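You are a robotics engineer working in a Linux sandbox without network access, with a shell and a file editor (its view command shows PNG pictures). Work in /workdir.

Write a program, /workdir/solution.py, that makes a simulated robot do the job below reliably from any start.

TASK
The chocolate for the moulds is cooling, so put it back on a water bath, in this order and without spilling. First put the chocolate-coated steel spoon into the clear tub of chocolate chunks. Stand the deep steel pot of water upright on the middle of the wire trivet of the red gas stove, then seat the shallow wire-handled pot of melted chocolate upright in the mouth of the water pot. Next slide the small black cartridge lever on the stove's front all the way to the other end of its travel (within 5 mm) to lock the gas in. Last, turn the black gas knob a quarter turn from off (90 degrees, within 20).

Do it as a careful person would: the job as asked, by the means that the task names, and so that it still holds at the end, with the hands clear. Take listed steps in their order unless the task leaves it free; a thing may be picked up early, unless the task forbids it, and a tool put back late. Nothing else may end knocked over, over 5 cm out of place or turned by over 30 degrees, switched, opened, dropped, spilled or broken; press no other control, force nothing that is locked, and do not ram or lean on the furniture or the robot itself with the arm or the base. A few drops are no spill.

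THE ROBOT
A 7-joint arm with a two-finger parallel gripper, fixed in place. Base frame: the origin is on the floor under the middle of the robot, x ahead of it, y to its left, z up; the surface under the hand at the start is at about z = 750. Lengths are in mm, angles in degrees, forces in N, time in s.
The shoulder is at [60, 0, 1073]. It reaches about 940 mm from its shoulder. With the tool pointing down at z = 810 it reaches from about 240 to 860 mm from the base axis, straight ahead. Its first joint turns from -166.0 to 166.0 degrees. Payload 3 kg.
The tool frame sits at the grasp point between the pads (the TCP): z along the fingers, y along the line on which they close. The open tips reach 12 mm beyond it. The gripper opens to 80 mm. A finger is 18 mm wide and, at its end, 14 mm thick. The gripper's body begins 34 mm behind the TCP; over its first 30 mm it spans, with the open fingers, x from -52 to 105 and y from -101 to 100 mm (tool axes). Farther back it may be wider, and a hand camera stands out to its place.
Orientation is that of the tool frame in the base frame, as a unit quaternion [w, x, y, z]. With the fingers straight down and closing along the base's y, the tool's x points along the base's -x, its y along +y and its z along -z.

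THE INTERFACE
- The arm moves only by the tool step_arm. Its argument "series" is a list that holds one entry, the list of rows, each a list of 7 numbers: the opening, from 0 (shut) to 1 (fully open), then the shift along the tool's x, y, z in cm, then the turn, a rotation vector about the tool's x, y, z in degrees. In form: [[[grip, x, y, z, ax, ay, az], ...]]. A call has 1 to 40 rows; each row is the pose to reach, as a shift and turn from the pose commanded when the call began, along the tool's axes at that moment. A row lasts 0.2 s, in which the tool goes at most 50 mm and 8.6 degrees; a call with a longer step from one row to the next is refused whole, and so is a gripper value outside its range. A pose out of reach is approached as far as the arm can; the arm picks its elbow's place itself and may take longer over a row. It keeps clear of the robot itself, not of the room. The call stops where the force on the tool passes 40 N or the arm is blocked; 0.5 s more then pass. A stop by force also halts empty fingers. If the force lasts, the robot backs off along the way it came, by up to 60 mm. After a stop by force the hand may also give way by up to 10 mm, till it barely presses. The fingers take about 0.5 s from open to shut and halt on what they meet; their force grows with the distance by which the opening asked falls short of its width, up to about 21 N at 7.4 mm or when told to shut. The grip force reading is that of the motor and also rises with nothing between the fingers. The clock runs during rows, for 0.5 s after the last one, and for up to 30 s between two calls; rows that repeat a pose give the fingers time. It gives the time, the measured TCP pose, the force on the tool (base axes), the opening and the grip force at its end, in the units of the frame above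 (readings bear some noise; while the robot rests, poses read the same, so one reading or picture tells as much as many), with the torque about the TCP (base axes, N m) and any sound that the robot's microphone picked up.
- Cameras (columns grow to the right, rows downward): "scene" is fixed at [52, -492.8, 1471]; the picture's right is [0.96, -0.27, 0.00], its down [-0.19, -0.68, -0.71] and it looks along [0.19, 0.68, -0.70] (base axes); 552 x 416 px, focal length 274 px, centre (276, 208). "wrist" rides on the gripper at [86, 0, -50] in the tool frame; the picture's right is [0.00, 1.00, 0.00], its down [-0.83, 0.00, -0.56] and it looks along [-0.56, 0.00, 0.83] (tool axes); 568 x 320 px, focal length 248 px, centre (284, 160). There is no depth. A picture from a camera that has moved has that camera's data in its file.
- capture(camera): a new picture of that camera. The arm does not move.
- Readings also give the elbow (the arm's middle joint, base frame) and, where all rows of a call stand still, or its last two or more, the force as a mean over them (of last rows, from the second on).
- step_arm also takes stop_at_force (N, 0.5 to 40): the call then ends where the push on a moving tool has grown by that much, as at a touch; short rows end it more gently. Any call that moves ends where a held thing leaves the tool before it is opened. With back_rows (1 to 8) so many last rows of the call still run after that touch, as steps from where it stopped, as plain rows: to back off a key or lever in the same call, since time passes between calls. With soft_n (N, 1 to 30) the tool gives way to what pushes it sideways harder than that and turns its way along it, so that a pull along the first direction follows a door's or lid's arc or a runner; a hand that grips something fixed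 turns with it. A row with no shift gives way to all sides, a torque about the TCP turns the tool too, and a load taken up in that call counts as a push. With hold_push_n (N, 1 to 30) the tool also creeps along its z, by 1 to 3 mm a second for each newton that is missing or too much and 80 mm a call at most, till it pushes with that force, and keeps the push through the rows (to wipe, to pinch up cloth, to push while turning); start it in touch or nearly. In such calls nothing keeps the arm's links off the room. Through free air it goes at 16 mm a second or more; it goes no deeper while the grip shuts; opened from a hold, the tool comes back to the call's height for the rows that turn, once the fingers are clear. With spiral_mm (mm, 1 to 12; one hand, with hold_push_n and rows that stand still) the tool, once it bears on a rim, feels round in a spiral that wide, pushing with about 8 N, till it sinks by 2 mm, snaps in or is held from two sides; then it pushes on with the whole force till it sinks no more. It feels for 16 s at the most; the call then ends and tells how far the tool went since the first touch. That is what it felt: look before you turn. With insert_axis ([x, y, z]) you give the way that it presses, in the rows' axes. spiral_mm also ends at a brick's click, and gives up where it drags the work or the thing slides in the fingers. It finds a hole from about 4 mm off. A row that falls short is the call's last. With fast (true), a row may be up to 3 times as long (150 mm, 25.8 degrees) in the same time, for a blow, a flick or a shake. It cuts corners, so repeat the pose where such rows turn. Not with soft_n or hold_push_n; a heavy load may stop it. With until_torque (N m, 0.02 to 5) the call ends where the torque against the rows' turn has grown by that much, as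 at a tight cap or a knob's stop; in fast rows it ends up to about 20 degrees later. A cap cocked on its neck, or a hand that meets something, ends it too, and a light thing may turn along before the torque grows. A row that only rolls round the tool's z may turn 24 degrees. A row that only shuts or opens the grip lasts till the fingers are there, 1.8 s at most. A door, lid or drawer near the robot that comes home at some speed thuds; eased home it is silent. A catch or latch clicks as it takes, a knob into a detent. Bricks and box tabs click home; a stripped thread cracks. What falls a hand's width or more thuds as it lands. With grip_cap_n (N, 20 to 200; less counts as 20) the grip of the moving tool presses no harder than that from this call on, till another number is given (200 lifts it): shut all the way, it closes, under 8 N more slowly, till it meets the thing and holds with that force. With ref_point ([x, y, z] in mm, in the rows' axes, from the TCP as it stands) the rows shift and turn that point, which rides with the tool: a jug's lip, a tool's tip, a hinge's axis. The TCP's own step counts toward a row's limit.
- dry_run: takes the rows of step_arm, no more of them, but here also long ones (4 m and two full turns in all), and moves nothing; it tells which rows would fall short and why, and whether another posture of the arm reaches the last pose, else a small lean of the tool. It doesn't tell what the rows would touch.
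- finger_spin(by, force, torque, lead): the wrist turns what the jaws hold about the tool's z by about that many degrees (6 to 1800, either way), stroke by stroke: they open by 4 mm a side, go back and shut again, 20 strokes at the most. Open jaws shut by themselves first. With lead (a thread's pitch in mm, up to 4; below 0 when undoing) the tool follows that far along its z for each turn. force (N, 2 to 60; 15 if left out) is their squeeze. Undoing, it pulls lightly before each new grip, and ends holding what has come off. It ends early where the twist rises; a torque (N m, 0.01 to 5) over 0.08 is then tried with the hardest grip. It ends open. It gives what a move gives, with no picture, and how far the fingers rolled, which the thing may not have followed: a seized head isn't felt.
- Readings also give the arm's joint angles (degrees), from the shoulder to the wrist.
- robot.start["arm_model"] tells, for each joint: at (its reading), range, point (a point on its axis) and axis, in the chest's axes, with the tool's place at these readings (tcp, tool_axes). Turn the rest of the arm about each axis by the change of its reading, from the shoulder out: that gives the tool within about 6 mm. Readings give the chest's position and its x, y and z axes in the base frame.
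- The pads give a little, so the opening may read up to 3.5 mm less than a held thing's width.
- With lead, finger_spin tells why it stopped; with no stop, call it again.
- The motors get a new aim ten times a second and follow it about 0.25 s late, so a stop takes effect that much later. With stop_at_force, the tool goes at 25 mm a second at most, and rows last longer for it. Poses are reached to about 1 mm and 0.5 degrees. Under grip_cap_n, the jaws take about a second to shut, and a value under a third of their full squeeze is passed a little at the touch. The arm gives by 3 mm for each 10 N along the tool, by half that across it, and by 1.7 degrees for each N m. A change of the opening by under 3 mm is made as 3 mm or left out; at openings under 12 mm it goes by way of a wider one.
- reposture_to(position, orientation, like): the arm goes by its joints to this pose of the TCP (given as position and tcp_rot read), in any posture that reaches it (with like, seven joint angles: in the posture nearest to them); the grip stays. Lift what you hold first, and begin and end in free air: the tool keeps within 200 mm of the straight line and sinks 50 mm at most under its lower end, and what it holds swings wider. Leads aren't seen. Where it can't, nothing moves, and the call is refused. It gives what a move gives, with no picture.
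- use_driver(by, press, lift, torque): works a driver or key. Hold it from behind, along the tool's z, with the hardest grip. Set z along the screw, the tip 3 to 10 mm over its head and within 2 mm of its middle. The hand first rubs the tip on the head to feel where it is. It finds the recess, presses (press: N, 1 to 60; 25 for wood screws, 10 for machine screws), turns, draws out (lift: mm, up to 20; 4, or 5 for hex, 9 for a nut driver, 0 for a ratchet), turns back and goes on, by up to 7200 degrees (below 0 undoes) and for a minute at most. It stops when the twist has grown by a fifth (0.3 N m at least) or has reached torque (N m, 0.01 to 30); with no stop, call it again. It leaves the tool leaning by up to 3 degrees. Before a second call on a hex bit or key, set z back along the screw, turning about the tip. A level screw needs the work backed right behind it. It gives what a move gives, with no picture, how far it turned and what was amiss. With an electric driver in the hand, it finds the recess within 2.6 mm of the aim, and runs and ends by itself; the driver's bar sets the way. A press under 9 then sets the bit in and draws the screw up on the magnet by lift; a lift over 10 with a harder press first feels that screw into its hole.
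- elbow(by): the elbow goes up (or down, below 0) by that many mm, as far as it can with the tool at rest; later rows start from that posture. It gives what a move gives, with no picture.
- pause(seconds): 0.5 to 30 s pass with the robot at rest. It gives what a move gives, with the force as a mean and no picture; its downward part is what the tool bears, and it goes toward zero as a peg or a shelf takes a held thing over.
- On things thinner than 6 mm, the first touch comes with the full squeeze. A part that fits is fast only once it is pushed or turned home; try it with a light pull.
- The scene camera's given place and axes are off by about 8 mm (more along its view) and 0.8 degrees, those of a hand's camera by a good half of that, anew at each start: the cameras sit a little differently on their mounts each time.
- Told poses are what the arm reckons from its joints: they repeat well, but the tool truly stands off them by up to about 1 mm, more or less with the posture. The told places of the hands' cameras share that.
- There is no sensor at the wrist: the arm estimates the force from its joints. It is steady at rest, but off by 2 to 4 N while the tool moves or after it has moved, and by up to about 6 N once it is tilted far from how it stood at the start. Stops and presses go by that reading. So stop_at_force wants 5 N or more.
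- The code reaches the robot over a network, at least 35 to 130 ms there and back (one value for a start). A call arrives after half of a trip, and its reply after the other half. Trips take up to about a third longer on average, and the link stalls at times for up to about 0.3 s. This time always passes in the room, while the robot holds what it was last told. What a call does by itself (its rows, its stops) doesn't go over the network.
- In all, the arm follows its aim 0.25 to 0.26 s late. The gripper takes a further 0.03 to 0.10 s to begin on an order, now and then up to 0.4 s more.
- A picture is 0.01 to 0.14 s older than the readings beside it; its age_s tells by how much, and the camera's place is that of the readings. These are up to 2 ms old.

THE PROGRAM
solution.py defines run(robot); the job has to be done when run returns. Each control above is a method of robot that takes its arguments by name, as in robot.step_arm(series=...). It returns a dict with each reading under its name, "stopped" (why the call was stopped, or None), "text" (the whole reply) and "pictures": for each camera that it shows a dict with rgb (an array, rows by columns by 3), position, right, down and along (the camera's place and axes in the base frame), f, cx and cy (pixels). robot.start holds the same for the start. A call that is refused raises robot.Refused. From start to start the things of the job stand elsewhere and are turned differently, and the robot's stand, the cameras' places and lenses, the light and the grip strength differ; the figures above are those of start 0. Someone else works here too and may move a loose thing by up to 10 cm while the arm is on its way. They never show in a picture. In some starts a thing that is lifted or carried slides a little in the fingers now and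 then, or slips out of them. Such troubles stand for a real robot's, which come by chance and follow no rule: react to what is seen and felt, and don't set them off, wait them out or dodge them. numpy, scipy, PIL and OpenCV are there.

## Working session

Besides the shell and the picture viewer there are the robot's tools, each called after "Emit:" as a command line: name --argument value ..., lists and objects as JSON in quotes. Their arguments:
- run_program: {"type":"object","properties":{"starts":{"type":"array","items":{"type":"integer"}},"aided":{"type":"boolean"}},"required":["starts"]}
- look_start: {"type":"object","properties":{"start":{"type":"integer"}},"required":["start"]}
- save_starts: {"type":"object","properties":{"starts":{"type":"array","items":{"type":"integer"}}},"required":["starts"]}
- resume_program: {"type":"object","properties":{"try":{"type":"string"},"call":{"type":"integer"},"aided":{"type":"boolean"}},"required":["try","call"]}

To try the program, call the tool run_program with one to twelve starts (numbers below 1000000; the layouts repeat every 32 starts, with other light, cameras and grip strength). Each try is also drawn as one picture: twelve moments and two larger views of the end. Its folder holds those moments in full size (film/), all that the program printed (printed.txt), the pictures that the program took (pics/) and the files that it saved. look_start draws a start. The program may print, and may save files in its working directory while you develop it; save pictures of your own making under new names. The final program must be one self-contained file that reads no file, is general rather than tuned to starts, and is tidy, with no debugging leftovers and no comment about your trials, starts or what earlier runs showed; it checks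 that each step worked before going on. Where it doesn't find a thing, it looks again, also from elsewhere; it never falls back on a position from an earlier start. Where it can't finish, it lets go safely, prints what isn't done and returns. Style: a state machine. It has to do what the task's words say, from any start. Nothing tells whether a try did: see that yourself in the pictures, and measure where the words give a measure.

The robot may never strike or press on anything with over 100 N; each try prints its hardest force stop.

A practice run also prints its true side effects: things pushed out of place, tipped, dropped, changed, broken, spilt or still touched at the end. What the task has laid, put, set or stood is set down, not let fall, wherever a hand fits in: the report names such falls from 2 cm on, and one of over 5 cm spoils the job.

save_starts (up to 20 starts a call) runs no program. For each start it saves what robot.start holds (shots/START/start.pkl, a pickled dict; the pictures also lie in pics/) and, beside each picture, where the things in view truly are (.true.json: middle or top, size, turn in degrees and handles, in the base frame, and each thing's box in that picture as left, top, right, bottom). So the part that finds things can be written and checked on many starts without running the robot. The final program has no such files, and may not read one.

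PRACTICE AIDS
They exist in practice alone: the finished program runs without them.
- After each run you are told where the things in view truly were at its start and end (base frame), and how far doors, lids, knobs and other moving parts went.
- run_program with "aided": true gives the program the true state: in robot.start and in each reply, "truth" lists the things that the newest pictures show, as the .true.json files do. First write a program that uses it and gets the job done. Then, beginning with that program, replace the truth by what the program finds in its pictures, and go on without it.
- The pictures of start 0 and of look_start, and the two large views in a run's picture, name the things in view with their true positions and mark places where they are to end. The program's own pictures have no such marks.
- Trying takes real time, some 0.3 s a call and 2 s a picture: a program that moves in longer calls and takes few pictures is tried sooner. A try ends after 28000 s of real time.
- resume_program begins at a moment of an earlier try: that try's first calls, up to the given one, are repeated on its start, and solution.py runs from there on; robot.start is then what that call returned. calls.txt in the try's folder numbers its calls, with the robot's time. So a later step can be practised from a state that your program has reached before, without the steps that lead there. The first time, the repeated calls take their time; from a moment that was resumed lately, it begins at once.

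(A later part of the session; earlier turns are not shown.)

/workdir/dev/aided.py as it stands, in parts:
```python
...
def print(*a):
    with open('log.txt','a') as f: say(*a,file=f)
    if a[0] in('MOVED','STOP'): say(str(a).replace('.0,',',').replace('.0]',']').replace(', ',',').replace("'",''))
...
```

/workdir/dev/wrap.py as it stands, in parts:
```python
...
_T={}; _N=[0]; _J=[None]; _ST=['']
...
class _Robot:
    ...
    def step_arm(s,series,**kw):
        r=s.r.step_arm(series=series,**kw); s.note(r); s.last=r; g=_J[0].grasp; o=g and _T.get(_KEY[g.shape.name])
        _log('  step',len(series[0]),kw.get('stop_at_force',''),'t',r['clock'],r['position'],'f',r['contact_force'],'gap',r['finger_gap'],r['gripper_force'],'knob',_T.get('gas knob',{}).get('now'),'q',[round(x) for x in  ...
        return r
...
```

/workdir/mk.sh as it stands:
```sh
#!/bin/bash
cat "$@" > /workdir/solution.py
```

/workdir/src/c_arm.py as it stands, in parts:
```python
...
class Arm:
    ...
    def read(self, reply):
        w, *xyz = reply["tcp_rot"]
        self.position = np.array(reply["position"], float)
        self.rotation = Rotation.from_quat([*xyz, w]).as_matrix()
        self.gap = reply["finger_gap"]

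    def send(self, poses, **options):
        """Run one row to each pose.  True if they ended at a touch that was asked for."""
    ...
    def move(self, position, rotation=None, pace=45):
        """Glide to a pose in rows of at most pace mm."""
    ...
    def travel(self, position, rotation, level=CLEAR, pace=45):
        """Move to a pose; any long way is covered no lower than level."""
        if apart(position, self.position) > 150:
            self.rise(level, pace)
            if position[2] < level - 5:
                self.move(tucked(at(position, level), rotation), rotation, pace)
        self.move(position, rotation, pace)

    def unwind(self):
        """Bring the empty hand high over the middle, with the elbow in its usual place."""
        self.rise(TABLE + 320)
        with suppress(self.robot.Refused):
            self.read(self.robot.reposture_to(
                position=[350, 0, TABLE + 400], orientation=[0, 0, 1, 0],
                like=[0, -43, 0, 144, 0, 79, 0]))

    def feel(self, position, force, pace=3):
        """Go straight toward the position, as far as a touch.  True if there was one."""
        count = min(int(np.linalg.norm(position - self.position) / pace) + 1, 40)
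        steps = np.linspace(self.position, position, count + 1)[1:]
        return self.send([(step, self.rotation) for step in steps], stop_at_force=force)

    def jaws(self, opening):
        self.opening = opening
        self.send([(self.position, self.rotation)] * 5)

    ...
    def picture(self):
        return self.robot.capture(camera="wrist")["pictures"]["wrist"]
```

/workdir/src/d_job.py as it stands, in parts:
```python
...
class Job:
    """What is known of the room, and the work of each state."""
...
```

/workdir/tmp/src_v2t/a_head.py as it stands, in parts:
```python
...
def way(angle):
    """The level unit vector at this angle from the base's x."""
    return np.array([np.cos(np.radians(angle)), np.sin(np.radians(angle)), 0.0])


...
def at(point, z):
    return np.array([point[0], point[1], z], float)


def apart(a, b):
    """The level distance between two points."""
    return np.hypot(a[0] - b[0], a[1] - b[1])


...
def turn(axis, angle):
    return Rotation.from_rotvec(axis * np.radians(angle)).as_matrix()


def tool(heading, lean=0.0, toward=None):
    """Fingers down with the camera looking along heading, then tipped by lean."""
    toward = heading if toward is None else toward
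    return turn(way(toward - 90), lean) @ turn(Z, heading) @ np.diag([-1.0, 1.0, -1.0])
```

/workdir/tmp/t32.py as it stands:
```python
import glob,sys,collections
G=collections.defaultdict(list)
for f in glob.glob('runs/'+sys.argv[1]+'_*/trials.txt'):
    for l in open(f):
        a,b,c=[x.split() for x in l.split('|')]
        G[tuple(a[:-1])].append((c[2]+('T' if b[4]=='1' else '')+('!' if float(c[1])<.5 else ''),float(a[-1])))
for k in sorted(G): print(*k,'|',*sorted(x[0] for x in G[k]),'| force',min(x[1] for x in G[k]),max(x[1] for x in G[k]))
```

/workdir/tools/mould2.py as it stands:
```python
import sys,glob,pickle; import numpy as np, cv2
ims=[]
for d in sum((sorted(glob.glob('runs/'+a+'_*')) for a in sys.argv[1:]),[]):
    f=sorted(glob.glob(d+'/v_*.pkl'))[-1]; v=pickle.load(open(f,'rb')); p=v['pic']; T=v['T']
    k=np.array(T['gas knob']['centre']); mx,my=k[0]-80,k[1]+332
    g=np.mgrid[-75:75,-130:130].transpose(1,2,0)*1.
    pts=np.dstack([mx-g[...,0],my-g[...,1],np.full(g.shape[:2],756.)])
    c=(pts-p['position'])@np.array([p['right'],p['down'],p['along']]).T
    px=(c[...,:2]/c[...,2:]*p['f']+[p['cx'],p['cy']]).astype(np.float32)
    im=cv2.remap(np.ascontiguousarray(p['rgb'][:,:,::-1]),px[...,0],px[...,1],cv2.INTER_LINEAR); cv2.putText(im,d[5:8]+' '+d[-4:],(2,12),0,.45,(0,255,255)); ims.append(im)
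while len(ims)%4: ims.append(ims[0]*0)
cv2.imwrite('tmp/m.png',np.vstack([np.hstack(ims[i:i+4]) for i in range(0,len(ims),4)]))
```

Emit:
run_program --starts '[4202,4404,5717,5010,5313,5414]' --aided true

```text
start 4202: the program ran to its end; ended at 22 s after 11 calls; force stops 0; side effects: none; picture: runs/042_start4202/film.png
truly, at the start (base frame, mm): dessert spoon middle [678.0, -151.0, 764.0], turned -89.0 degrees; chocolate chunk tub middle [894.0, 95.0, 794.0], turned -85.0 degrees; steel water pot middle [303.0, -172.0, 797.0], turned -4.0 degrees; stove trivet top [856.0, -249.0, 865.0], turned -90.0 degrees; melting pot middle [639.0, 142.0, 784.0], turned -100.0 degrees; gas knob middle [719.0, -357.0, 798.0], turned to 0.0 degrees (shut 0.0, open 170.0)
truly, at the end (base frame, mm): dessert spoon middle [683.0, -152.0, 764.0], turned -83.0 degrees; chocolate chunk tub middle [894.0, 95.0, 794.0], turned -85.0 degrees; steel water pot middle [303.0, -172.0, 797.0], turned -4.0 degrees; melting pot middle [639.0, 142.0, 784.0], turned -100.0 degrees; gas knob middle [719.0, -357.0, 798.0], turned to 0.0 degrees (shut 0.0, open 170.0); filled mould middle [639.0, -25.0, 753.0], turned 2.0 degrees; filled mould middle [777.0, 84.0, 753.0], turned 4.0 degrees; wire trivet middle [862.0, -241.0, 853.0], turned -90.0 degrees; chocolate slab middle [864.0, 101.0, 816.0], turned -85.0 degrees; portable gas stove middle [860.0, -278.0, 806.0], turned -91.0 degrees; chopping board middle [658.0, -325.0, 754.0], turned -93.0 degrees; chocolate slab middle [870.0, 94.0, 791.0], turned -85.0 degrees; long chocolate shard middle [914.0, 77.0, 822.0], turned -82.0 degrees; chocolate slab middle [898.0, 58.0, 766.0], turned -85.0 degrees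; chocolate wedge middle [885.0, 145.0, 815.0], turned -85.0 degrees; chocolate slab middle [889.0, 129.0, 766.0], turned -85.0 degrees
truly, parts that move: gas knob turns from 0 (shut) to 170 (open) degrees: 0 at the start, 0 to 0 on the way, 0 at the end; cartridge cover turns from 0 (shut) to 100 (open) degrees: -0 at the start, -0 to -0 on the way, -0 at the end
False 11.6 [0.3, -0.4, 1.4] ([1.0, 0.0, 764.0], -88.0, 4) gap 0.0 0.0 -32.9 10 10

start 4404: the program ran to its end; ended at 21 s after 11 calls; force stops 0; side effects: spoon is still touched; picture: runs/042_start4404/film.png
truly, at the start (base frame, mm): dessert spoon middle [628.0, 99.0, 764.0], turned -89.0 degrees; chocolate chunk tub middle [844.0, 345.0, 794.0], turned -85.0 degrees; steel water pot middle [295.0, -179.0, 797.0], turned 163.0 degrees; stove trivet top [806.0, 1.0, 865.0], turned -90.0 degrees; melting pot middle [589.0, 392.0, 784.0], turned -100.0 degrees; water bath top [300.0, -161.0, 790.0], turned -175.0 degrees; cartridge lever middle [669.0, -163.0, 818.0], slid to 0.0 (shut 0.0, open 34.0); gas knob middle [669.0, -107.0, 798.0], turned to 0.0 degrees (shut 0.0, open 170.0); chopping board middle [608.0, -75.0, 754.0], turned -93.0 degrees; wire trivet middle [812.0, 9.0, 853.0], turned -90.0 degrees; cartridge cover middle [817.0, -160.0, 832.0], turned to -0.0 degrees (shut 0.0, open 100.0); portable gas stove middle [810.0, -28.0, 806.0], turned -91.0 degrees; gas cartridge middle [824.0, -150.0, 802.0], turned -91.0 degrees; foil wrapper middle [668.0, -327.0, 751.0], its own corners [[619.0, -319.0, 751.0], [647.0, -372.0, 751.0], [717.0, -335.0, 750.0], [689.0, -282.0, 751.0]], 100% lying open; foil wrapper middle [671.0, -333.0, 751.0], its own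 corners [[621.0, -337.0, 751.0], [660.0, -382.0, 751.0], [721.0, -330.0, 751.0], [681.0, -284.0, 751.0]], 100% lying open; foil wrapper middle [674.0, -335.0, 751.0], its own corners [[624.0, -333.0, 751.0], [658.0, -382.0, 751.0], [724.0, -338.0, 751.0], [690.0, -288.0, 751.0]], 100% lying open
truly, at the end (base frame, mm): dessert spoon middle [606.0, 188.0, 917.0], turned -112.0 degrees; chocolate chunk tub middle [844.0, 345.0, 794.0], turned -85.0 degrees; steel water pot middle [295.0, -179.0, 797.0], turned 163.0 degrees; stove trivet top [806.0, 1.0, 865.0], turned -90.0 degrees; melting pot middle [589.0, 392.0, 784.0], turned -100.0 degrees; water bath top [300.0, -161.0, 790.0], turned -175.0 degrees; gas knob middle [669.0, -107.0, 798.0], turned to 0.0 degrees (shut 0.0, open 170.0); filled mould middle [589.0, 225.0, 753.0], turned 2.0 degrees; filled mould middle [727.0, 334.0, 753.0], turned 4.0 degrees; wire trivet middle [812.0, 9.0, 853.0], turned -90.0 degrees; chocolate slab middle [814.0, 351.0, 816.0], turned -85.0 degrees; portable gas stove middle [810.0, -28.0, 806.0], turned -91.0 degrees; chopping board middle [608.0, -75.0, 754.0], turned -93.0 degrees; chocolate slab middle [820.0, 344.0, 791.0], turned -85.0 degrees; long chocolate shard middle [864.0, 327.0, 822.0], turned -82.0 degrees; chocolate slab middle [848.0, 308.0, 766.0], turned -85.0 degrees
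truly, parts that move: cartridge lever slides from 0 (shut) to 34 (open) mm: 0 at the start, 0 to 0 on the way, 0 at the end; gas knob turns from 0 (shut) to 170 (open) degrees: 0 at the start, 0 to 0 on the way, 0 at the end; cartridge cover turns from 0 (shut) to 100 (open) degrees: -0 at the start, -0 to -0 on the way, -0 at the end
False 11.1 [2.6, -0.5, -2.2] ([0.0, 0.0, 764.0], -88.0, 3) gap 1.8 1.8 -10.1 62 62

start 5717: the program ran to its end; ended at 22 s after 11 calls; force stops 0; side effects: spoon is still touched; picture: runs/042_start5717/film.png
truly, at the start (base frame, mm): dessert spoon middle [628.0, 99.0, 764.0], turned -89.0 degrees; chocolate chunk tub middle [844.0, 345.0, 794.0], turned -85.0 degrees; steel water pot middle [362.0, -250.0, 797.0], turned -96.0 degrees; stove trivet top [806.0, 1.0, 865.0], turned -90.0 degrees; melting pot middle [589.0, 392.0, 784.0], turned -100.0 degrees; cartridge lever middle [669.0, -163.0, 818.0], slid to 0.0 (shut 0.0, open 34.0); gas knob middle [669.0, -107.0, 798.0], turned to 0.0 degrees (shut 0.0, open 170.0); chopping board middle [608.0, -75.0, 754.0], turned -93.0 degrees; wire trivet middle [812.0, 9.0, 853.0], turned -90.0 degrees; portable gas stove middle [810.0, -28.0, 806.0], turned -91.0 degrees; cartridge cover middle [817.0, -160.0, 832.0], turned to -0.0 degrees (shut 0.0, open 100.0); filled mould middle [589.0, 225.0, 753.0], turned 2.0 degrees; gas cartridge middle [824.0, -150.0, 802.0], turned -91.0 degrees
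truly, at the end (base frame, mm): dessert spoon middle [607.0, 190.0, 920.0], turned -111.0 degrees; chocolate chunk tub middle [844.0, 345.0, 794.0], turned -85.0 degrees; steel water pot middle [362.0, -250.0, 797.0], turned -96.0 degrees; stove trivet top [806.0, 1.0, 865.0], turned -90.0 degrees; melting pot middle [589.0, 392.0, 784.0], turned -100.0 degrees; gas knob middle [669.0, -107.0, 798.0], turned to 0.0 degrees (shut 0.0, open 170.0); filled mould middle [589.0, 225.0, 753.0], turned 2.0 degrees; filled mould middle [727.0, 334.0, 753.0], turned 4.0 degrees; wire trivet middle [812.0, 9.0, 853.0], turned -90.0 degrees; pointed chocolate chunk middle [801.0, 357.0, 834.0], turned -85.0 degrees; chocolate slab middle [814.0, 351.0, 816.0], turned -85.0 degrees; portable gas stove middle [810.0, -28.0, 806.0], turned -91.0 degrees; chopping board middle [608.0, -75.0, 754.0], turned -93.0 degrees; chocolate slab middle [820.0, 344.0, 791.0], turned -85.0 degrees; long chocolate shard middle [864.0, 327.0, 822.0], turned -82.0 degrees; chocolate slab middle [848.0, 308.0, 766.0], turned -85.0 degrees
truly, parts that move: cartridge lever slides from 0 (shut) to 34 (open) mm: 0 at the start, 0 to 0 on the way, 0 at the end; gas knob turns from 0 (shut) to 170 (open) degrees: 0 at the start, 0 to 0 on the way, 0 at the end; cartridge cover turns from 0 (shut) to 100 (open) degrees: -0 at the start, -0 to -0 on the way, -0 at the end
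False 11.3 [-3.6, -1.0, 4.3] ([0.0, 0.0, 764.0], -88.0, 1) gap 1.9 1.9 -7.0 63 63

start 5010: the program ran to its end; ended at 21 s after 11 calls; force stops 0; side effects: spoon is still touched; picture: runs/042_start5010/film.png
truly, at the start (base frame, mm): dessert spoon middle [628.0, 99.0, 764.0], turned -89.0 degrees; chocolate chunk tub middle [844.0, 346.0, 794.0], turned -84.0 degrees; steel water pot middle [352.0, -77.0, 797.0], turned -75.0 degrees; stove trivet top [806.0, 1.0, 865.0], turned -90.0 degrees; melting pot middle [588.0, 393.0, 784.0], turned -100.0 degrees; cartridge lever middle [669.0, -163.0, 818.0], slid to 0.0 (shut 0.0, open 34.0); gas knob middle [669.0, -107.0, 798.0], turned to 0.0 degrees (shut 0.0, open 170.0); wire trivet middle [812.0, 9.0, 853.0], turned -90.0 degrees; chopping board middle [608.0, -75.0, 754.0], turned -93.0 degrees; portable gas stove middle [810.0, -27.0, 806.0], turned -91.0 degrees; cartridge cover middle [817.0, -160.0, 832.0], turned to -0.0 degrees (shut 0.0, open 100.0); filled mould middle [589.0, 225.0, 753.0], turned 2.0 degrees; gas cartridge middle [824.0, -150.0, 802.0], turned -91.0 degrees
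truly, at the end (base frame, mm): dessert spoon middle [605.0, 188.0, 920.0], turned -112.0 degrees; chocolate chunk tub middle [844.0, 346.0, 794.0], turned -84.0 degrees; steel water pot middle [352.0, -77.0, 797.0], turned -75.0 degrees; melting pot middle [588.0, 393.0, 784.0], turned -100.0 degrees; gas knob middle [669.0, -107.0, 798.0], turned to 0.0 degrees (shut 0.0, open 170.0); filled mould middle [589.0, 225.0, 753.0], turned 2.0 degrees; filled mould middle [727.0, 334.0, 753.0], turned 4.0 degrees; wire trivet middle [812.0, 9.0, 853.0], turned -90.0 degrees; pointed chocolate chunk middle [801.0, 357.0, 834.0], turned -85.0 degrees; chocolate slab middle [814.0, 352.0, 816.0], turned -85.0 degrees; portable gas stove middle [810.0, -27.0, 806.0], turned -91.0 degrees; chopping board middle [608.0, -75.0, 754.0], turned -93.0 degrees; chocolate slab middle [820.0, 344.0, 791.0], turned -85.0 degrees; long chocolate shard middle [864.0, 327.0, 822.0], turned -82.0 degrees; chocolate slab middle [848.0, 309.0, 766.0], turned -84.0 degrees; chocolate wedge middle [835.0, 395.0, 815.0], turned -85.0 degrees
truly, parts that move: cartridge lever slides from 0 (shut) to 34 (open) mm: 0 at the start, 0 to 0 on the way, 0 at the end; gas knob turns from 0 (shut) to 170 (open) degrees: 0 at the start, 0 to 0 on the way, 0 at the end; cartridge cover turns from 0 (shut) to 100 (open) degrees: -0 at the start, -0 to -0 on the way, -0 at the end
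False 10.5 [2.2, -1.0, 0.8] ([0.0, 0.0, 764.0], -88.0, 2) gap 1.8 1.8 -7.5 62 62

start 5313: the program ran to its end; ended at 21 s after 11 calls; force stops 0; side effects: spoon is still touched; picture: runs/042_start5313/film.png
truly, at the start (base frame, mm): dessert spoon middle [628.0, -1.0, 764.0], turned -89.0 degrees; chocolate chunk tub middle [844.0, 245.0, 794.0], turned -85.0 degrees; steel water pot middle [345.0, -133.0, 797.0], turned -52.0 degrees; stove trivet top [806.0, -99.0, 865.0], turned -90.0 degrees; melting pot middle [589.0, 292.0, 784.0], turned -100.0 degrees; cartridge lever middle [669.0, -263.0, 818.0], slid to 0.0 (shut 0.0, open 34.0); gas knob middle [669.0, -207.0, 798.0], turned to 0.0 degrees (shut 0.0, open 170.0); filled mould middle [589.0, 125.0, 753.0], turned 2.0 degrees; wire trivet middle [812.0, -91.0, 853.0], turned -90.0 degrees; chopping board middle [608.0, -175.0, 754.0], turned -93.0 degrees; portable gas stove middle [810.0, -128.0, 806.0], turned -91.0 degrees
truly, at the end (base frame, mm): dessert spoon middle [605.0, 89.0, 919.0], turned -112.0 degrees; chocolate chunk tub middle [844.0, 245.0, 794.0], turned -85.0 degrees; steel water pot middle [345.0, -133.0, 797.0], turned -52.0 degrees; melting pot middle [589.0, 292.0, 784.0], turned -100.0 degrees; gas knob middle [669.0, -207.0, 798.0], turned to 0.0 degrees (shut 0.0, open 170.0); filled mould middle [589.0, 125.0, 753.0], turned 2.0 degrees; filled mould middle [727.0, 234.0, 753.0], turned 4.0 degrees; wire trivet middle [812.0, -91.0, 853.0], turned -90.0 degrees; pointed chocolate chunk middle [801.0, 257.0, 834.0], turned -85.0 degrees; chocolate slab middle [814.0, 251.0, 816.0], turned -85.0 degrees; portable gas stove middle [810.0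, -128.0, 806.0], turned -91.0 degrees; chopping board middle [608.0, -175.0, 754.0], turned -93.0 degrees; chocolate slab middle [820.0, 244.0, 791.0], turned -85.0 degrees; long chocolate shard middle [864.0, 227.0, 822.0], turned -82.0 degrees; chocolate slab middle [848.0, 208.0, 766.0], turned -85.0 degrees; chocolate wedge middle [835.0, 295.0, 815.0], turned -85.0 degrees
truly, parts that move: cartridge lever slides from 0 (shut) to 34 (open) mm: 0 at the start, 0 to 0 on the way, 0 at the end; gas knob turns from 0 (shut) to 170 (open) degrees: 0 at the start, 0 to 0 on the way, 0 at the end; cartridge cover turns from 0 (shut) to 100 (open) degrees: -0 at the start, -0 to -0 on the way, -0 at the end
False 11.3 [-3.1, -2.2, 0.9] ([1.0, 0.0, 764.0], -88.0, 4) gap 1.9 1.9 -9.3 62 62

start 5414: the program ran to its end; ended at 22 s after 11 calls; force stops 0; side effects: spoon is still touched; picture: runs/042_start5414/film.png
truly, at the start (base frame, mm): dessert spoon middle [628.0, 99.0, 764.0], turned -89.0 degrees; chocolate chunk tub middle [844.0, 345.0, 794.0], turned -85.0 degrees; steel water pot middle [378.0, 108.0, 797.0], turned 81.0 degrees; stove trivet top [806.0, 1.0, 865.0], turned -90.0 degrees; melting pot middle [589.0, 392.0, 784.0], turned -100.0 degrees; water bath top [396.0, 105.0, 790.0], turned 103.0 degrees; cartridge lever middle [669.0, -163.0, 818.0], slid to 0.0 (shut 0.0, open 34.0); gas knob middle [669.0, -107.0, 798.0], turned to 0.0 degrees (shut 0.0, open 170.0); foil wrapper middle [668.0, -327.0, 751.0], its own corners [[619.0, -319.0, 751.0], [647.0, -372.0, 751.0], [717.0, -335.0, 750.0], [689.0, -282.0, 751.0]], 100% lying open; foil wrapper middle [671.0, -333.0, 751.0], its own corners [[621.0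, -337.0, 751.0], [660.0, -382.0, 751.0], [721.0, -330.0, 751.0], [681.0, -284.0, 751.0]], 100% lying open; chopping board middle [608.0, -75.0, 754.0], turned -93.0 degrees; foil wrapper middle [674.0, -335.0, 751.0], its own corners [[624.0, -333.0, 751.0], [658.0, -382.0, 751.0], [724.0, -338.0, 751.0], [690.0, -288.0, 751.0]], 100% lying open; label sheet middle [703.0, -366.0, 750.0], its own corners [[501.0, -222.0, 750.0], [507.0, -519.0, 751.0], [905.0, -510.0, 750.0], [899.0, -214.0, 750.0]], 100% lying open
truly, at the end (base frame, mm): dessert spoon middle [606.0, 188.0, 919.0], turned -112.0 degrees; chocolate chunk tub middle [844.0, 345.0, 794.0], turned -85.0 degrees; steel water pot middle [378.0, 108.0, 797.0], turned 81.0 degrees; stove trivet top [806.0, 1.0, 865.0], turned -90.0 degrees; melting pot middle [589.0, 392.0, 784.0], turned -100.0 degrees; water bath top [396.0, 105.0, 790.0], turned 103.0 degrees; gas knob middle [669.0, -107.0, 798.0], turned to 0.0 degrees (shut 0.0, open 170.0); filled mould middle [589.0, 225.0, 753.0], turned 2.0 degrees; filled mould middle [727.0, 334.0, 753.0], turned 4.0 degrees; wire trivet middle [812.0, 9.0, 853.0], turned -90.0 degrees; pointed chocolate chunk middle [801.0, 357.0, 834.0], turned -85.0 degrees; chocolate slab middle [814.0, 351.0, 816.0], turned -85.0 degrees; portable gas stove middle [810.0, -28.0, 806.0], turned -91.0 degrees; chopping board middle [608.0, -75.0, 754.0], turned -93.0 degrees; chocolate slab middle [820.0, 344.0, 791.0], turned -85.0 degrees; long chocolate shard middle [864.0, 327.0, 822.0], turned -82.0 degrees
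truly, parts that move: cartridge lever slides from 0 (shut) to 34 (open) mm: 0 at the start, 0 to 0 on the way, 0 at the end; gas knob turns from 0 (shut) to 170 (open) degrees: 0 at the start, 0 to 0 on the way, 0 at the end; cartridge cover turns from 0 (shut) to 100 (open) degrees: -0 at the start, -0 to -0 on the way, -0 at the end
False 10.7 [-1.8, 2.8, 0.8] ([0.0, 0.0, 764.0], -89.0, 1) gap 1.9 1.9 -8.3 62 62
```

```bash
cd /workdir && python3 tools/mould2.py 042
```

```text
(no output)
```

View /workdir/tmp/m.png

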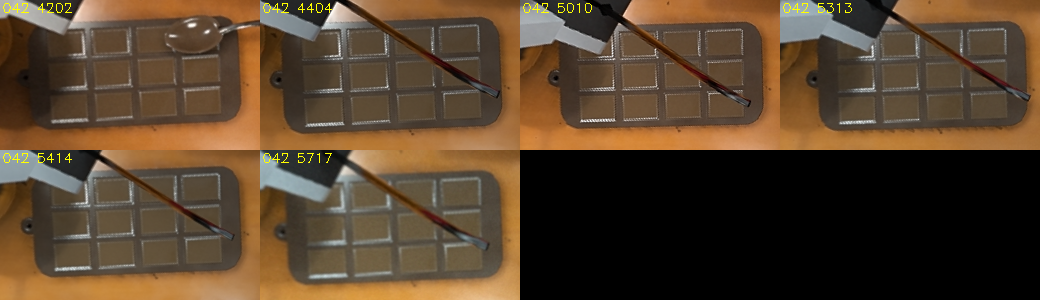

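```bash
cd /workdir && cat > dev/e15.py <<'EOF'

def run(robot):
    job=Job(_Robot(robot)); _J[0]=job; _ST[0]='lay'; arm=job.arm
    arm.unwind()
    tr=np.array(_T['dessert spoon']['centre']); rng=np.random.default_rng(int(abs(robot.start['position'][0])*10))
    sp=lambda:(np.array(_T['dessert spoon']['centre']),_T['dessert spoon']['yaw'],_T['dessert spoon']['tilt'])
    arm.opening=26; arm.travel(at(tr,900),tool(91,28,1)); job.mount=None; arm.picture()
    out=open('trials.txt','w')
    for n in range(N):
      try:
        p,yaw,t0=sp(); yaw+=180; d0=(p-tr)[:2]
        if apart(p,tr)>14 or abs(yaw-91)>25 or t0>40: print('lost',n,sp()); break
        p=at(p,766)-2*way(yaw)
        name,dip,rows=draw(rng,n)
        rot=tool(yaw,28,yaw-90); pos=at(p-20*way(yaw)-3*rot[:,2]+rng.uniform(-1.5,.5)*X,774.5)
        arm.opening=26
        arm.move(pos+25*Z,rot); t=arm.feel(pos,8)
        arm.opening=11; arm.send([(pos,rot),(pos+dip*rot[:,2],rot)],grip_cap_n=20); f0=arm.robot.last['contact_force'][2]; z0=arm.position[2]
        R=arm.rotation
        r=arm.robot.step_arm(series=[[[o/80,*((h*Z)@R/10).tolist(),0,0,0] for o,h in rows]]); arm.read(r); arm.opening=0; gap=arm.gap
        arm.move(pos+30*Z,pace=6); arm.move(pos+45*Z,pace=20);  arm.move(pos+30*Z,pace=20); s2=sp()
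        print(name,0,'|',*d0.astype(int),t0,round(yaw),int(t),f0,z0,'|',gap,arm.gap,round(s2[0][2]-arm.position[2]),s2[2],file=out,flush=True)
        if arm.gap<.5: arm.jaws(26); continue
        rot=turn(Z,88-(s2[1]+180))@rot; arm.move(arm.position,rot)
        c=sp()[0]; back=arm.position+at(tr,772)-c-1*X
        arm.move(back+10*Z,rot,pace=10); arm.feel(back,6); arm.jaws(22); arm.move(arm.position-15*rot[:,2],pace=12); arm.jaws(26)
      except Setback as e: print(n,e); arm.jaws(26); arm.move(arm.position-25*rot[:,2],pace=12)
EOF
cat > tmp/par.py <<'EOF'

N=32
def draw(r,n):
    V=[('static776',-1.7,[(0,0)]*3),('static777',-2.8,[(0,0)]*3),('static778',-4,[(0,0)]*3),('static779',-5.1,[(0,0)]*3),
       ('sat5',3.5,[(11,2),(0,5),(0,5),(0,5),(0,5)]),('go4',3.5,[(11,4),(0,12),(0,20),(0,26)]),('go0',3.5,[(0,8),(0,16),(0,24)]),('go0slow',3.5,[(0,4),(0,8),(0,12),(0,16)])]
    return V[n%8]
EOF
./mk.sh src/*.py dev/wrap.py tmp/par.py dev/e15.py
```

```text
(no output)
```

Emit:
run_program --starts '[4202,4101,4303]' --aided true

```text
start 4202: the program ran to its end; ended at 573 s after 382 calls; force stops 1, the hardest at 40 N; side effects: none; picture: runs/043_start4202/film.png
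truly, at the start (base frame, mm): dessert spoon middle [678.0, -151.0, 764.0], turned -89.0 degrees; chocolate chunk tub middle [894.0, 95.0, 794.0], turned -85.0 degrees; steel water pot middle [303.0, -172.0, 797.0], turned -4.0 degrees; stove trivet top [856.0, -249.0, 865.0], turned -90.0 degrees; melting pot middle [639.0, 142.0, 784.0], turned -100.0 degrees; gas knob middle [719.0, -357.0, 798.0], turned to 0.0 degrees (shut 0.0, open 170.0)
truly, at the end (base frame, mm): dessert spoon middle [676.0, -151.0, 765.0], turned -86.0 degrees; chocolate chunk tub middle [894.0, 95.0, 794.0], turned -85.0 degrees; steel water pot middle [303.0, -172.0, 797.0], turned -4.0 degrees; stove trivet top [856.0, -249.0, 865.0], turned -90.0 degrees; melting pot middle [639.0, 142.0, 784.0], turned -100.0 degrees; filled mould middle [634.0, -25.0, 753.0], turned 0.0 degrees; chopping board middle [662.0, -325.0, 754.0], turned -95.0 degrees; portable gas stove middle [860.0, -278.0, 806.0], turned -91.0 degrees; wire trivet middle [862.0, -241.0, 853.0], turned -90.0 degrees; filled mould middle [777.0, 84.0, 753.0], turned 4.0 degrees; cartridge cover middle [867.0, -410.0, 832.0], turned to -0.0 degrees (shut 0.0, open 100.0); chocolate slab middle [864.0, 101.0, 816.0], turned -85.0 degrees; chocolate slab middle [870.0, 94.0, 791.0], turned -85.0 degrees; long chocolate shard middle [914.0, 77.0, 822.0], turned -82.0 degrees; chocolate slab middle [889.0, 129.0, 766.0], turned -85.0 degrees; chocolate wedge middle [885.0, 145.0, 815.0], turned -85.0 degrees
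truly, parts that move: gas knob turns from 0 (shut) to 170 (open) degrees: 0 at the start, 0 to 0 on the way, 0 at the end; cartridge cover turns from 0 (shut) to 100 (open) degrees: -0 at the start, -0 to -0 on the way, -0 at the end
23 a move was stopped: stopped in row 2: the force on the tool passed its limit at 40 N (the readings are from after the stop); the commanded pose is now the measured one

start 4101: the program ran to its end; ended at 565 s after 392 calls; force stops 0; side effects: none; picture: runs/043_start4101/film.png
truly, at the start (base frame, mm): dessert spoon middle [628.0, 99.0, 764.0], turned -89.0 degrees; chocolate chunk tub middle [844.0, 345.0, 794.0], turned -85.0 degrees; steel water pot middle [333.0, -244.0, 797.0], turned 149.0 degrees; stove trivet top [806.0, 1.0, 865.0], turned -90.0 degrees; melting pot middle [589.0, 392.0, 784.0], turned -100.0 degrees; water bath top [343.0, -228.0, 790.0], turned 171.0 degrees; cartridge lever middle [669.0, -163.0, 818.0], slid to 0.0 (shut 0.0, open 34.0); gas knob middle [669.0, -107.0, 798.0], turned to 0.0 degrees (shut 0.0, open 170.0)
truly, at the end (base frame, mm): dessert spoon middle [627.0, 99.0, 765.0], turned -78.0 degrees; chocolate chunk tub middle [844.0, 345.0, 794.0], turned -85.0 degrees; steel water pot middle [333.0, -244.0, 797.0], turned 149.0 degrees; stove trivet top [806.0, 1.0, 865.0], turned -90.0 degrees; melting pot middle [589.0, 392.0, 784.0], turned -100.0 degrees; water bath top [343.0, -228.0, 790.0], turned 171.0 degrees; cartridge lever middle [669.0, -163.0, 818.0], slid to 0.0 (shut 0.0, open 34.0); gas knob middle [669.0, -107.0, 798.0], turned to 0.0 degrees (shut 0.0, open 170.0); chopping board middle [608.0, -75.0, 754.0], turned -93.0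 degrees; filled mould middle [566.0, 226.0, 753.0], turned -11.0 degrees; portable gas stove middle [811.0, -28.0, 806.0], turned -91.0 degrees; wire trivet middle [812.0, 9.0, 853.0], turned -90.0 degrees; filled mould middle [727.0, 334.0, 753.0], turned 4.0 degrees; cartridge cover middle [817.0, -160.0, 832.0], turned to -0.0 degrees (shut 0.0, open 100.0); chocolate slab middle [814.0, 351.0, 816.0], turned -85.0 degrees; chocolate slab middle [848.0, 308.0, 766.0], turned -85.0 degrees
truly, parts that move: cartridge lever slides from 0 (shut) to 34 (open) mm: 0 at the start, 0 to 0 on the way, 0 at the end; gas knob turns from 0 (shut) to 170 (open) degrees: 0 at the start, 0 to 0 on the way, 0 at the end; cartridge cover turns from 0 (shut) to 100 (open) degrees: -0 at the start, -0 to -0 on the way, -0 at the end
10 a move was stopped: stopped in row 4: the held thing left the tool; the commanded pose is now the measured one
lost 31 (array([627.,  99., 765.]), -78.0, 49)

start 4303: the program ran to its end; ended at 490 s after 334 calls; force stops 0; side effects: none; picture: runs/043_start4303/film.png
truly, at the start (base frame, mm): dessert spoon middle [678.0, 49.0, 764.0], turned -89.0 degrees; chocolate chunk tub middle [894.0, 296.0, 794.0], turned -84.0 degrees; steel water pot middle [344.0, -136.0, 797.0], turned 85.0 degrees; stove trivet top [856.0, -49.0, 865.0], turned -90.0 degrees; melting pot middle [638.0, 343.0, 784.0], turned -100.0 degrees; water bath top [363.0, -138.0, 790.0], turned 107.0 degrees; cartridge lever middle [719.0, -213.0, 818.0], slid to 0.0 (shut 0.0, open 34.0); gas knob middle [719.0, -157.0, 798.0], turned to 0.0 degrees (shut 0.0, open 170.0)
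truly, at the end (base frame, mm): dessert spoon middle [698.0, 48.0, 761.0], turned -108.0 degrees; chocolate chunk tub middle [894.0, 296.0, 794.0], turned -84.0 degrees; steel water pot middle [344.0, -136.0, 797.0], turned 85.0 degrees; stove trivet top [856.0, -49.0, 865.0], turned -90.0 degrees; melting pot middle [638.0, 343.0, 784.0], turned -100.0 degrees; water bath top [363.0, -138.0, 790.0], turned 107.0 degrees; filled mould middle [629.0, 175.0, 753.0], turned -4.0 degrees; chopping board middle [658.0, -125.0, 754.0], turned -93.0 degrees; portable gas stove middle [861.0, -77.0, 806.0], turned -91.0 degrees; wire trivet middle [862.0, -41.0, 853.0], turned -90.0 degrees; filled mould middle [777.0, 284.0, 753.0], turned 4.0 degrees; cartridge cover middle [867.0, -210.0, 832.0], turned to -0.0 degrees (shut 0.0, open 100.0); chocolate slab middle [864.0, 302.0, 816.0], turned -85.0 degrees; chocolate slab middle [898.0, 259.0, 766.0], turned -84.0 degrees; chocolate slab middle [870.0, 294.0, 791.0], turned -85.0 degrees; long chocolate shard middle [914.0, 277.0, 822.0], turned -82.0 degrees
truly, parts that move: cartridge lever slides from 0 (shut) to 34 (open) mm: 0 at the start, 0 to 0 on the way, 0 at the end; gas knob turns from 0 (shut) to 170 (open) degrees: 0 at the start, 0 to 0 on the way, 0 at the end; cartridge cover turns from 0 (shut) to 100 (open) degrees: -0 at the start, -0 to -0 on the way, -0 at the end
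19 a move was stopped: stopped in row 4: the held thing left the tool; the commanded pose is now the measured one
lost 27 (array([698.,  48., 761.]), -108.0, 5)
```

```bash
cd /workdir && python3 tmp/t32.py 043; cat runs/043*/trials.txt | awk '{print $9}' | sort -n | tail -5
```

```text
go0 | -3 -4 -4 -40! -41! -5 -5 -5 -6 -6 -8 | force 0.0 0.0
go0slow | -2 -4 -4 -5 -5 -5 -5 -6 -7 | force 0.0 0.0
go4 | -10 -10 -10 -10 -11 -12 -41! -41! -8 -9 -9 | force 0.0 0.0
sat5 | -6 -6 -6 -6 -7 -7 -7 -7 -7 -7 -8 | force 0.0 0.0
static776 | -6 -7 -7 -7 -7 -8 -8 -8 -8 -8 -8 -9 | force 0.0 0.0
static777 | -10 -10 -10 -10 -10 -7 -8 -8 -8 -9 -9 -9 | force 0.0 0.0
static778 | -10 -10 -10 -11 -11 -12 -12 -13 -41! -44! -9 | force 0.0 0.0
static779 | -12 -12 -12 -13 -13 -40! -40! -41! -41! -42! | force 0.0 0.0
2.3
2.3
2.6
2.7
2.9
```

```bash
cd /workdir && wc -l src/*.py && cat src/a_head.py src/c_arm.py
```

```text
   54 src/a_head.py
  317 src/b_vision.py
  136 src/c_arm.py
  424 src/d_job.py
  931 total
"""Put the melted chocolate back on its water bath.

A state machine lays the spoon in the tub, stands the water pot on the trivet,
seats the melting pot in it, locks the cartridge and turns the gas knob.  Things
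are found by matching their outlines in wrist pictures that are flattened onto
the plane of each outline.  Lengths are in mm, angles in degrees, forces in N.
"""
from collections import Counter, namedtuple
from contextlib import suppress

import cv2
import numpy as np
from scipy.optimize import minimize
from scipy.spatial.transform import Rotation

X, Y, Z = np.eye(3)
TABLE = 750.0
SHOULDER = np.array([60.0, 0.0, 1073.0])
CAMERA = np.array([86.0, 0.0, -50.0])  # the wrist camera, in the tool frame
CAMERA_AXES = np.array([[0, 1, 0], [-0.8269, 0, -0.5625], [-0.5625, 0, 0.8269]])


# ---------------------------------------------------------------- geometry

def way(angle):
    """The level unit vector at this angle from the base's x."""
    return np.array([np.cos(np.radians(angle)), np.sin(np.radians(angle)), 0.0])


def wrap(angle):
    return (angle + 180) % 360 - 180


def at(point, z):
    return np.array([point[0], point[1], z], float)


def apart(a, b):
    """The level distance between two points."""
    return np.hypot(a[0] - b[0], a[1] - b[1])


def bearing(point):
    return np.degrees(np.arctan2(point[1] - SHOULDER[1], point[0] - SHOULDER[0]))


def turn(axis, angle):
    return Rotation.from_rotvec(axis * np.radians(angle)).as_matrix()


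def tool(heading, lean=0.0, toward=None):
    """Fingers down with the camera looking along heading, then tipped by lean."""
    toward = heading if toward is None else toward
    return turn(way(toward - 90), lean) @ turn(Z, heading) @ np.diag([-1.0, 1.0, -1.0])


# --------------------------------------------------------------------- arm

WRIST = 207.0  # from the TCP back to the wrist's centre
REACH = 695.0  # the longest stretch that leaves the elbow well bent
CLEAR = TABLE + 265  # a TCP height at which the empty hand passes over everything
SOFT, FIRM = 20, 200  # caps on the grip force


class Setback(Exception):
    """A step has not worked."""


def stretch(position, rotation):
    """How far upper arm and forearm have to span for this pose."""
    span = position - WRIST * rotation[:, 2] - SHOULDER
    along = span @ rotation[:, 2]
    return np.hypot(along, np.linalg.norm(span - along * rotation[:, 2]) - 88)


def tucked(position, rotation):
    """The position, drawn toward the robot until it is within reach."""
    return position - max(stretch(position, rotation) - REACH, 0) * 1.1 * way(bearing(position))


def viewpoint(target, distance, heading, lean):
    """A pose that points the camera at the target, more obliquely if that is far away."""
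    for lean in range(lean, 31, 2):
        rotation = tool(heading, lean)
        position = target - rotation @ (CAMERA + distance * CAMERA_AXES[2])
        if stretch(position, rotation) < REACH:
            break
    return tucked(position, rotation), rotation


def split(position, rotation):
    """An orientation as a tilt and a heading that suits the range of the last joint."""
    axis = np.cross(-Z, rotation[:, 2])
    sine = np.linalg.norm(axis)
    tilt = axis * np.arctan2(sine, -rotation[2, 2]) / max(sine, 1e-9)
    ahead = -Rotation.from_rotvec(-tilt).apply(rotation[:, 0])
    middle = bearing(position - WRIST * rotation[:, 2]) + 45
    return tilt, middle + wrap(np.degrees(np.arctan2(ahead[1], ahead[0])) - middle)


class Arm:
    """Smooth moves and guarded moves to poses of the base frame."""

    def __init__(self, robot):
        self.robot = robot
        self.read(robot.start)
        self.opening = self.gap

    def read(self, reply):
        w, *xyz = reply["tcp_rot"]
        self.position = np.array(reply["position"], float)
        self.rotation = Rotation.from_quat([*xyz, w]).as_matrix()
        self.gap = reply["finger_gap"]

    def send(self, poses, **options):
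        """Run one row to each pose.  True if they ended at a touch that was asked for."""
        rows = [[float(value) for value in (
            min(self.opening / 80, 1), *(position - self.position) @ self.rotation / 10,
            *np.degrees(Rotation.from_matrix(self.rotation.T @ rotation).as_rotvec()))]
            for position, rotation in poses]
        try:
            reply = self.robot.step_arm(series=[rows], **options)
        except self.robot.Refused as refusal:
            raise Setback(f"a move was refused: {refusal}") from refusal
        self.read(reply)
        if reply["stopped"] and "stop_at_force" not in options:
            raise Setback(f"a move was stopped: {reply['stopped']}")
        return bool(reply["stopped"])

    def move(self, position, rotation=None, pace=45):
        """Glide to a pose in rows of at most pace mm."""
        rotation = self.rotation if rotation is None else rotation
        for allowed in (3, 8):
            self.glide(position, rotation, pace)
            twist = np.degrees(Rotation.from_matrix(self.rotation.T @ rotation).magnitude())
            if max(np.linalg.norm(self.position - position), twist) < allowed:
                return
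        raise Setback("a pose is out of reach")

    def glide(self, position, rotation, pace):
        start, (tilt, heading) = self.position, split(self.position, self.rotation)
        last_tilt, last_heading = split(position, rotation)
        angle = 1.1 * np.hypot(last_heading - heading, np.degrees(np.linalg.norm(last_tilt - tilt)))
        length = np.linalg.norm(position - start)
        count = np.pi / 2 * max(length / pace, angle / min(pace / 5, 7.5), 1)
        calls = int(max(count / 40, angle / 165)) + 1
        ease = (1 - np.cos(np.linspace(0, np.pi, int(count / calls) + 2)[1:])) / 2
        for call in range(calls):
            self.send([(start + share * (position - start),
                        Rotation.from_rotvec(tilt + share * (last_tilt - tilt)).as_matrix()
                        @ tool(heading + share * (last_heading - heading)))
                       for share in (call + ease) / calls])

    def rise(self, level, pace=45):
        if self.position[2] < level - 5:
            self.move(tucked(at(self.position, level), self.rotation), pace=pace)

    def travel(self, position, rotation, level=CLEAR, pace=45):
        """Move to a pose; any long way is covered no lower than level."""
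        if apart(position, self.position) > 150:
            self.rise(level, pace)
            if position[2] < level - 5:
                self.move(tucked(at(position, level), rotation), rotation, pace)
        self.move(position, rotation, pace)

    def unwind(self):
        """Bring the empty hand high over the middle, with the elbow in its usual place."""
        self.rise(TABLE + 320)
        with suppress(self.robot.Refused):
            self.read(self.robot.reposture_to(
                position=[350, 0, TABLE + 400], orientation=[0, 0, 1, 0],
                like=[0, -43, 0, 144, 0, 79, 0]))

    def feel(self, position, force, pace=3):
        """Go straight toward the position, as far as a touch.  True if there was one."""
        count = min(int(np.linalg.norm(position - self.position) / pace) + 1, 40)
        steps = np.linspace(self.position, position, count + 1)[1:]
        return self.send([(step, self.rotation) for step in steps], stop_at_force=force)

    def jaws(self, opening):
        self.opening = opening
        self.send([(self.position, self.rotation)] * 5)

    def grip(self, cap, rises=(0, 0, 0, 0, 0)):
        """Shut the fingers with at most this force, and go on through these heights."""
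        self.opening = 0
        self.send([(self.position + rise * Z, self.rotation) for rise in rises], grip_cap_n=cap)

    def picture(self):
        return self.robot.capture(camera="wrist")["pictures"]["wrist"]
```

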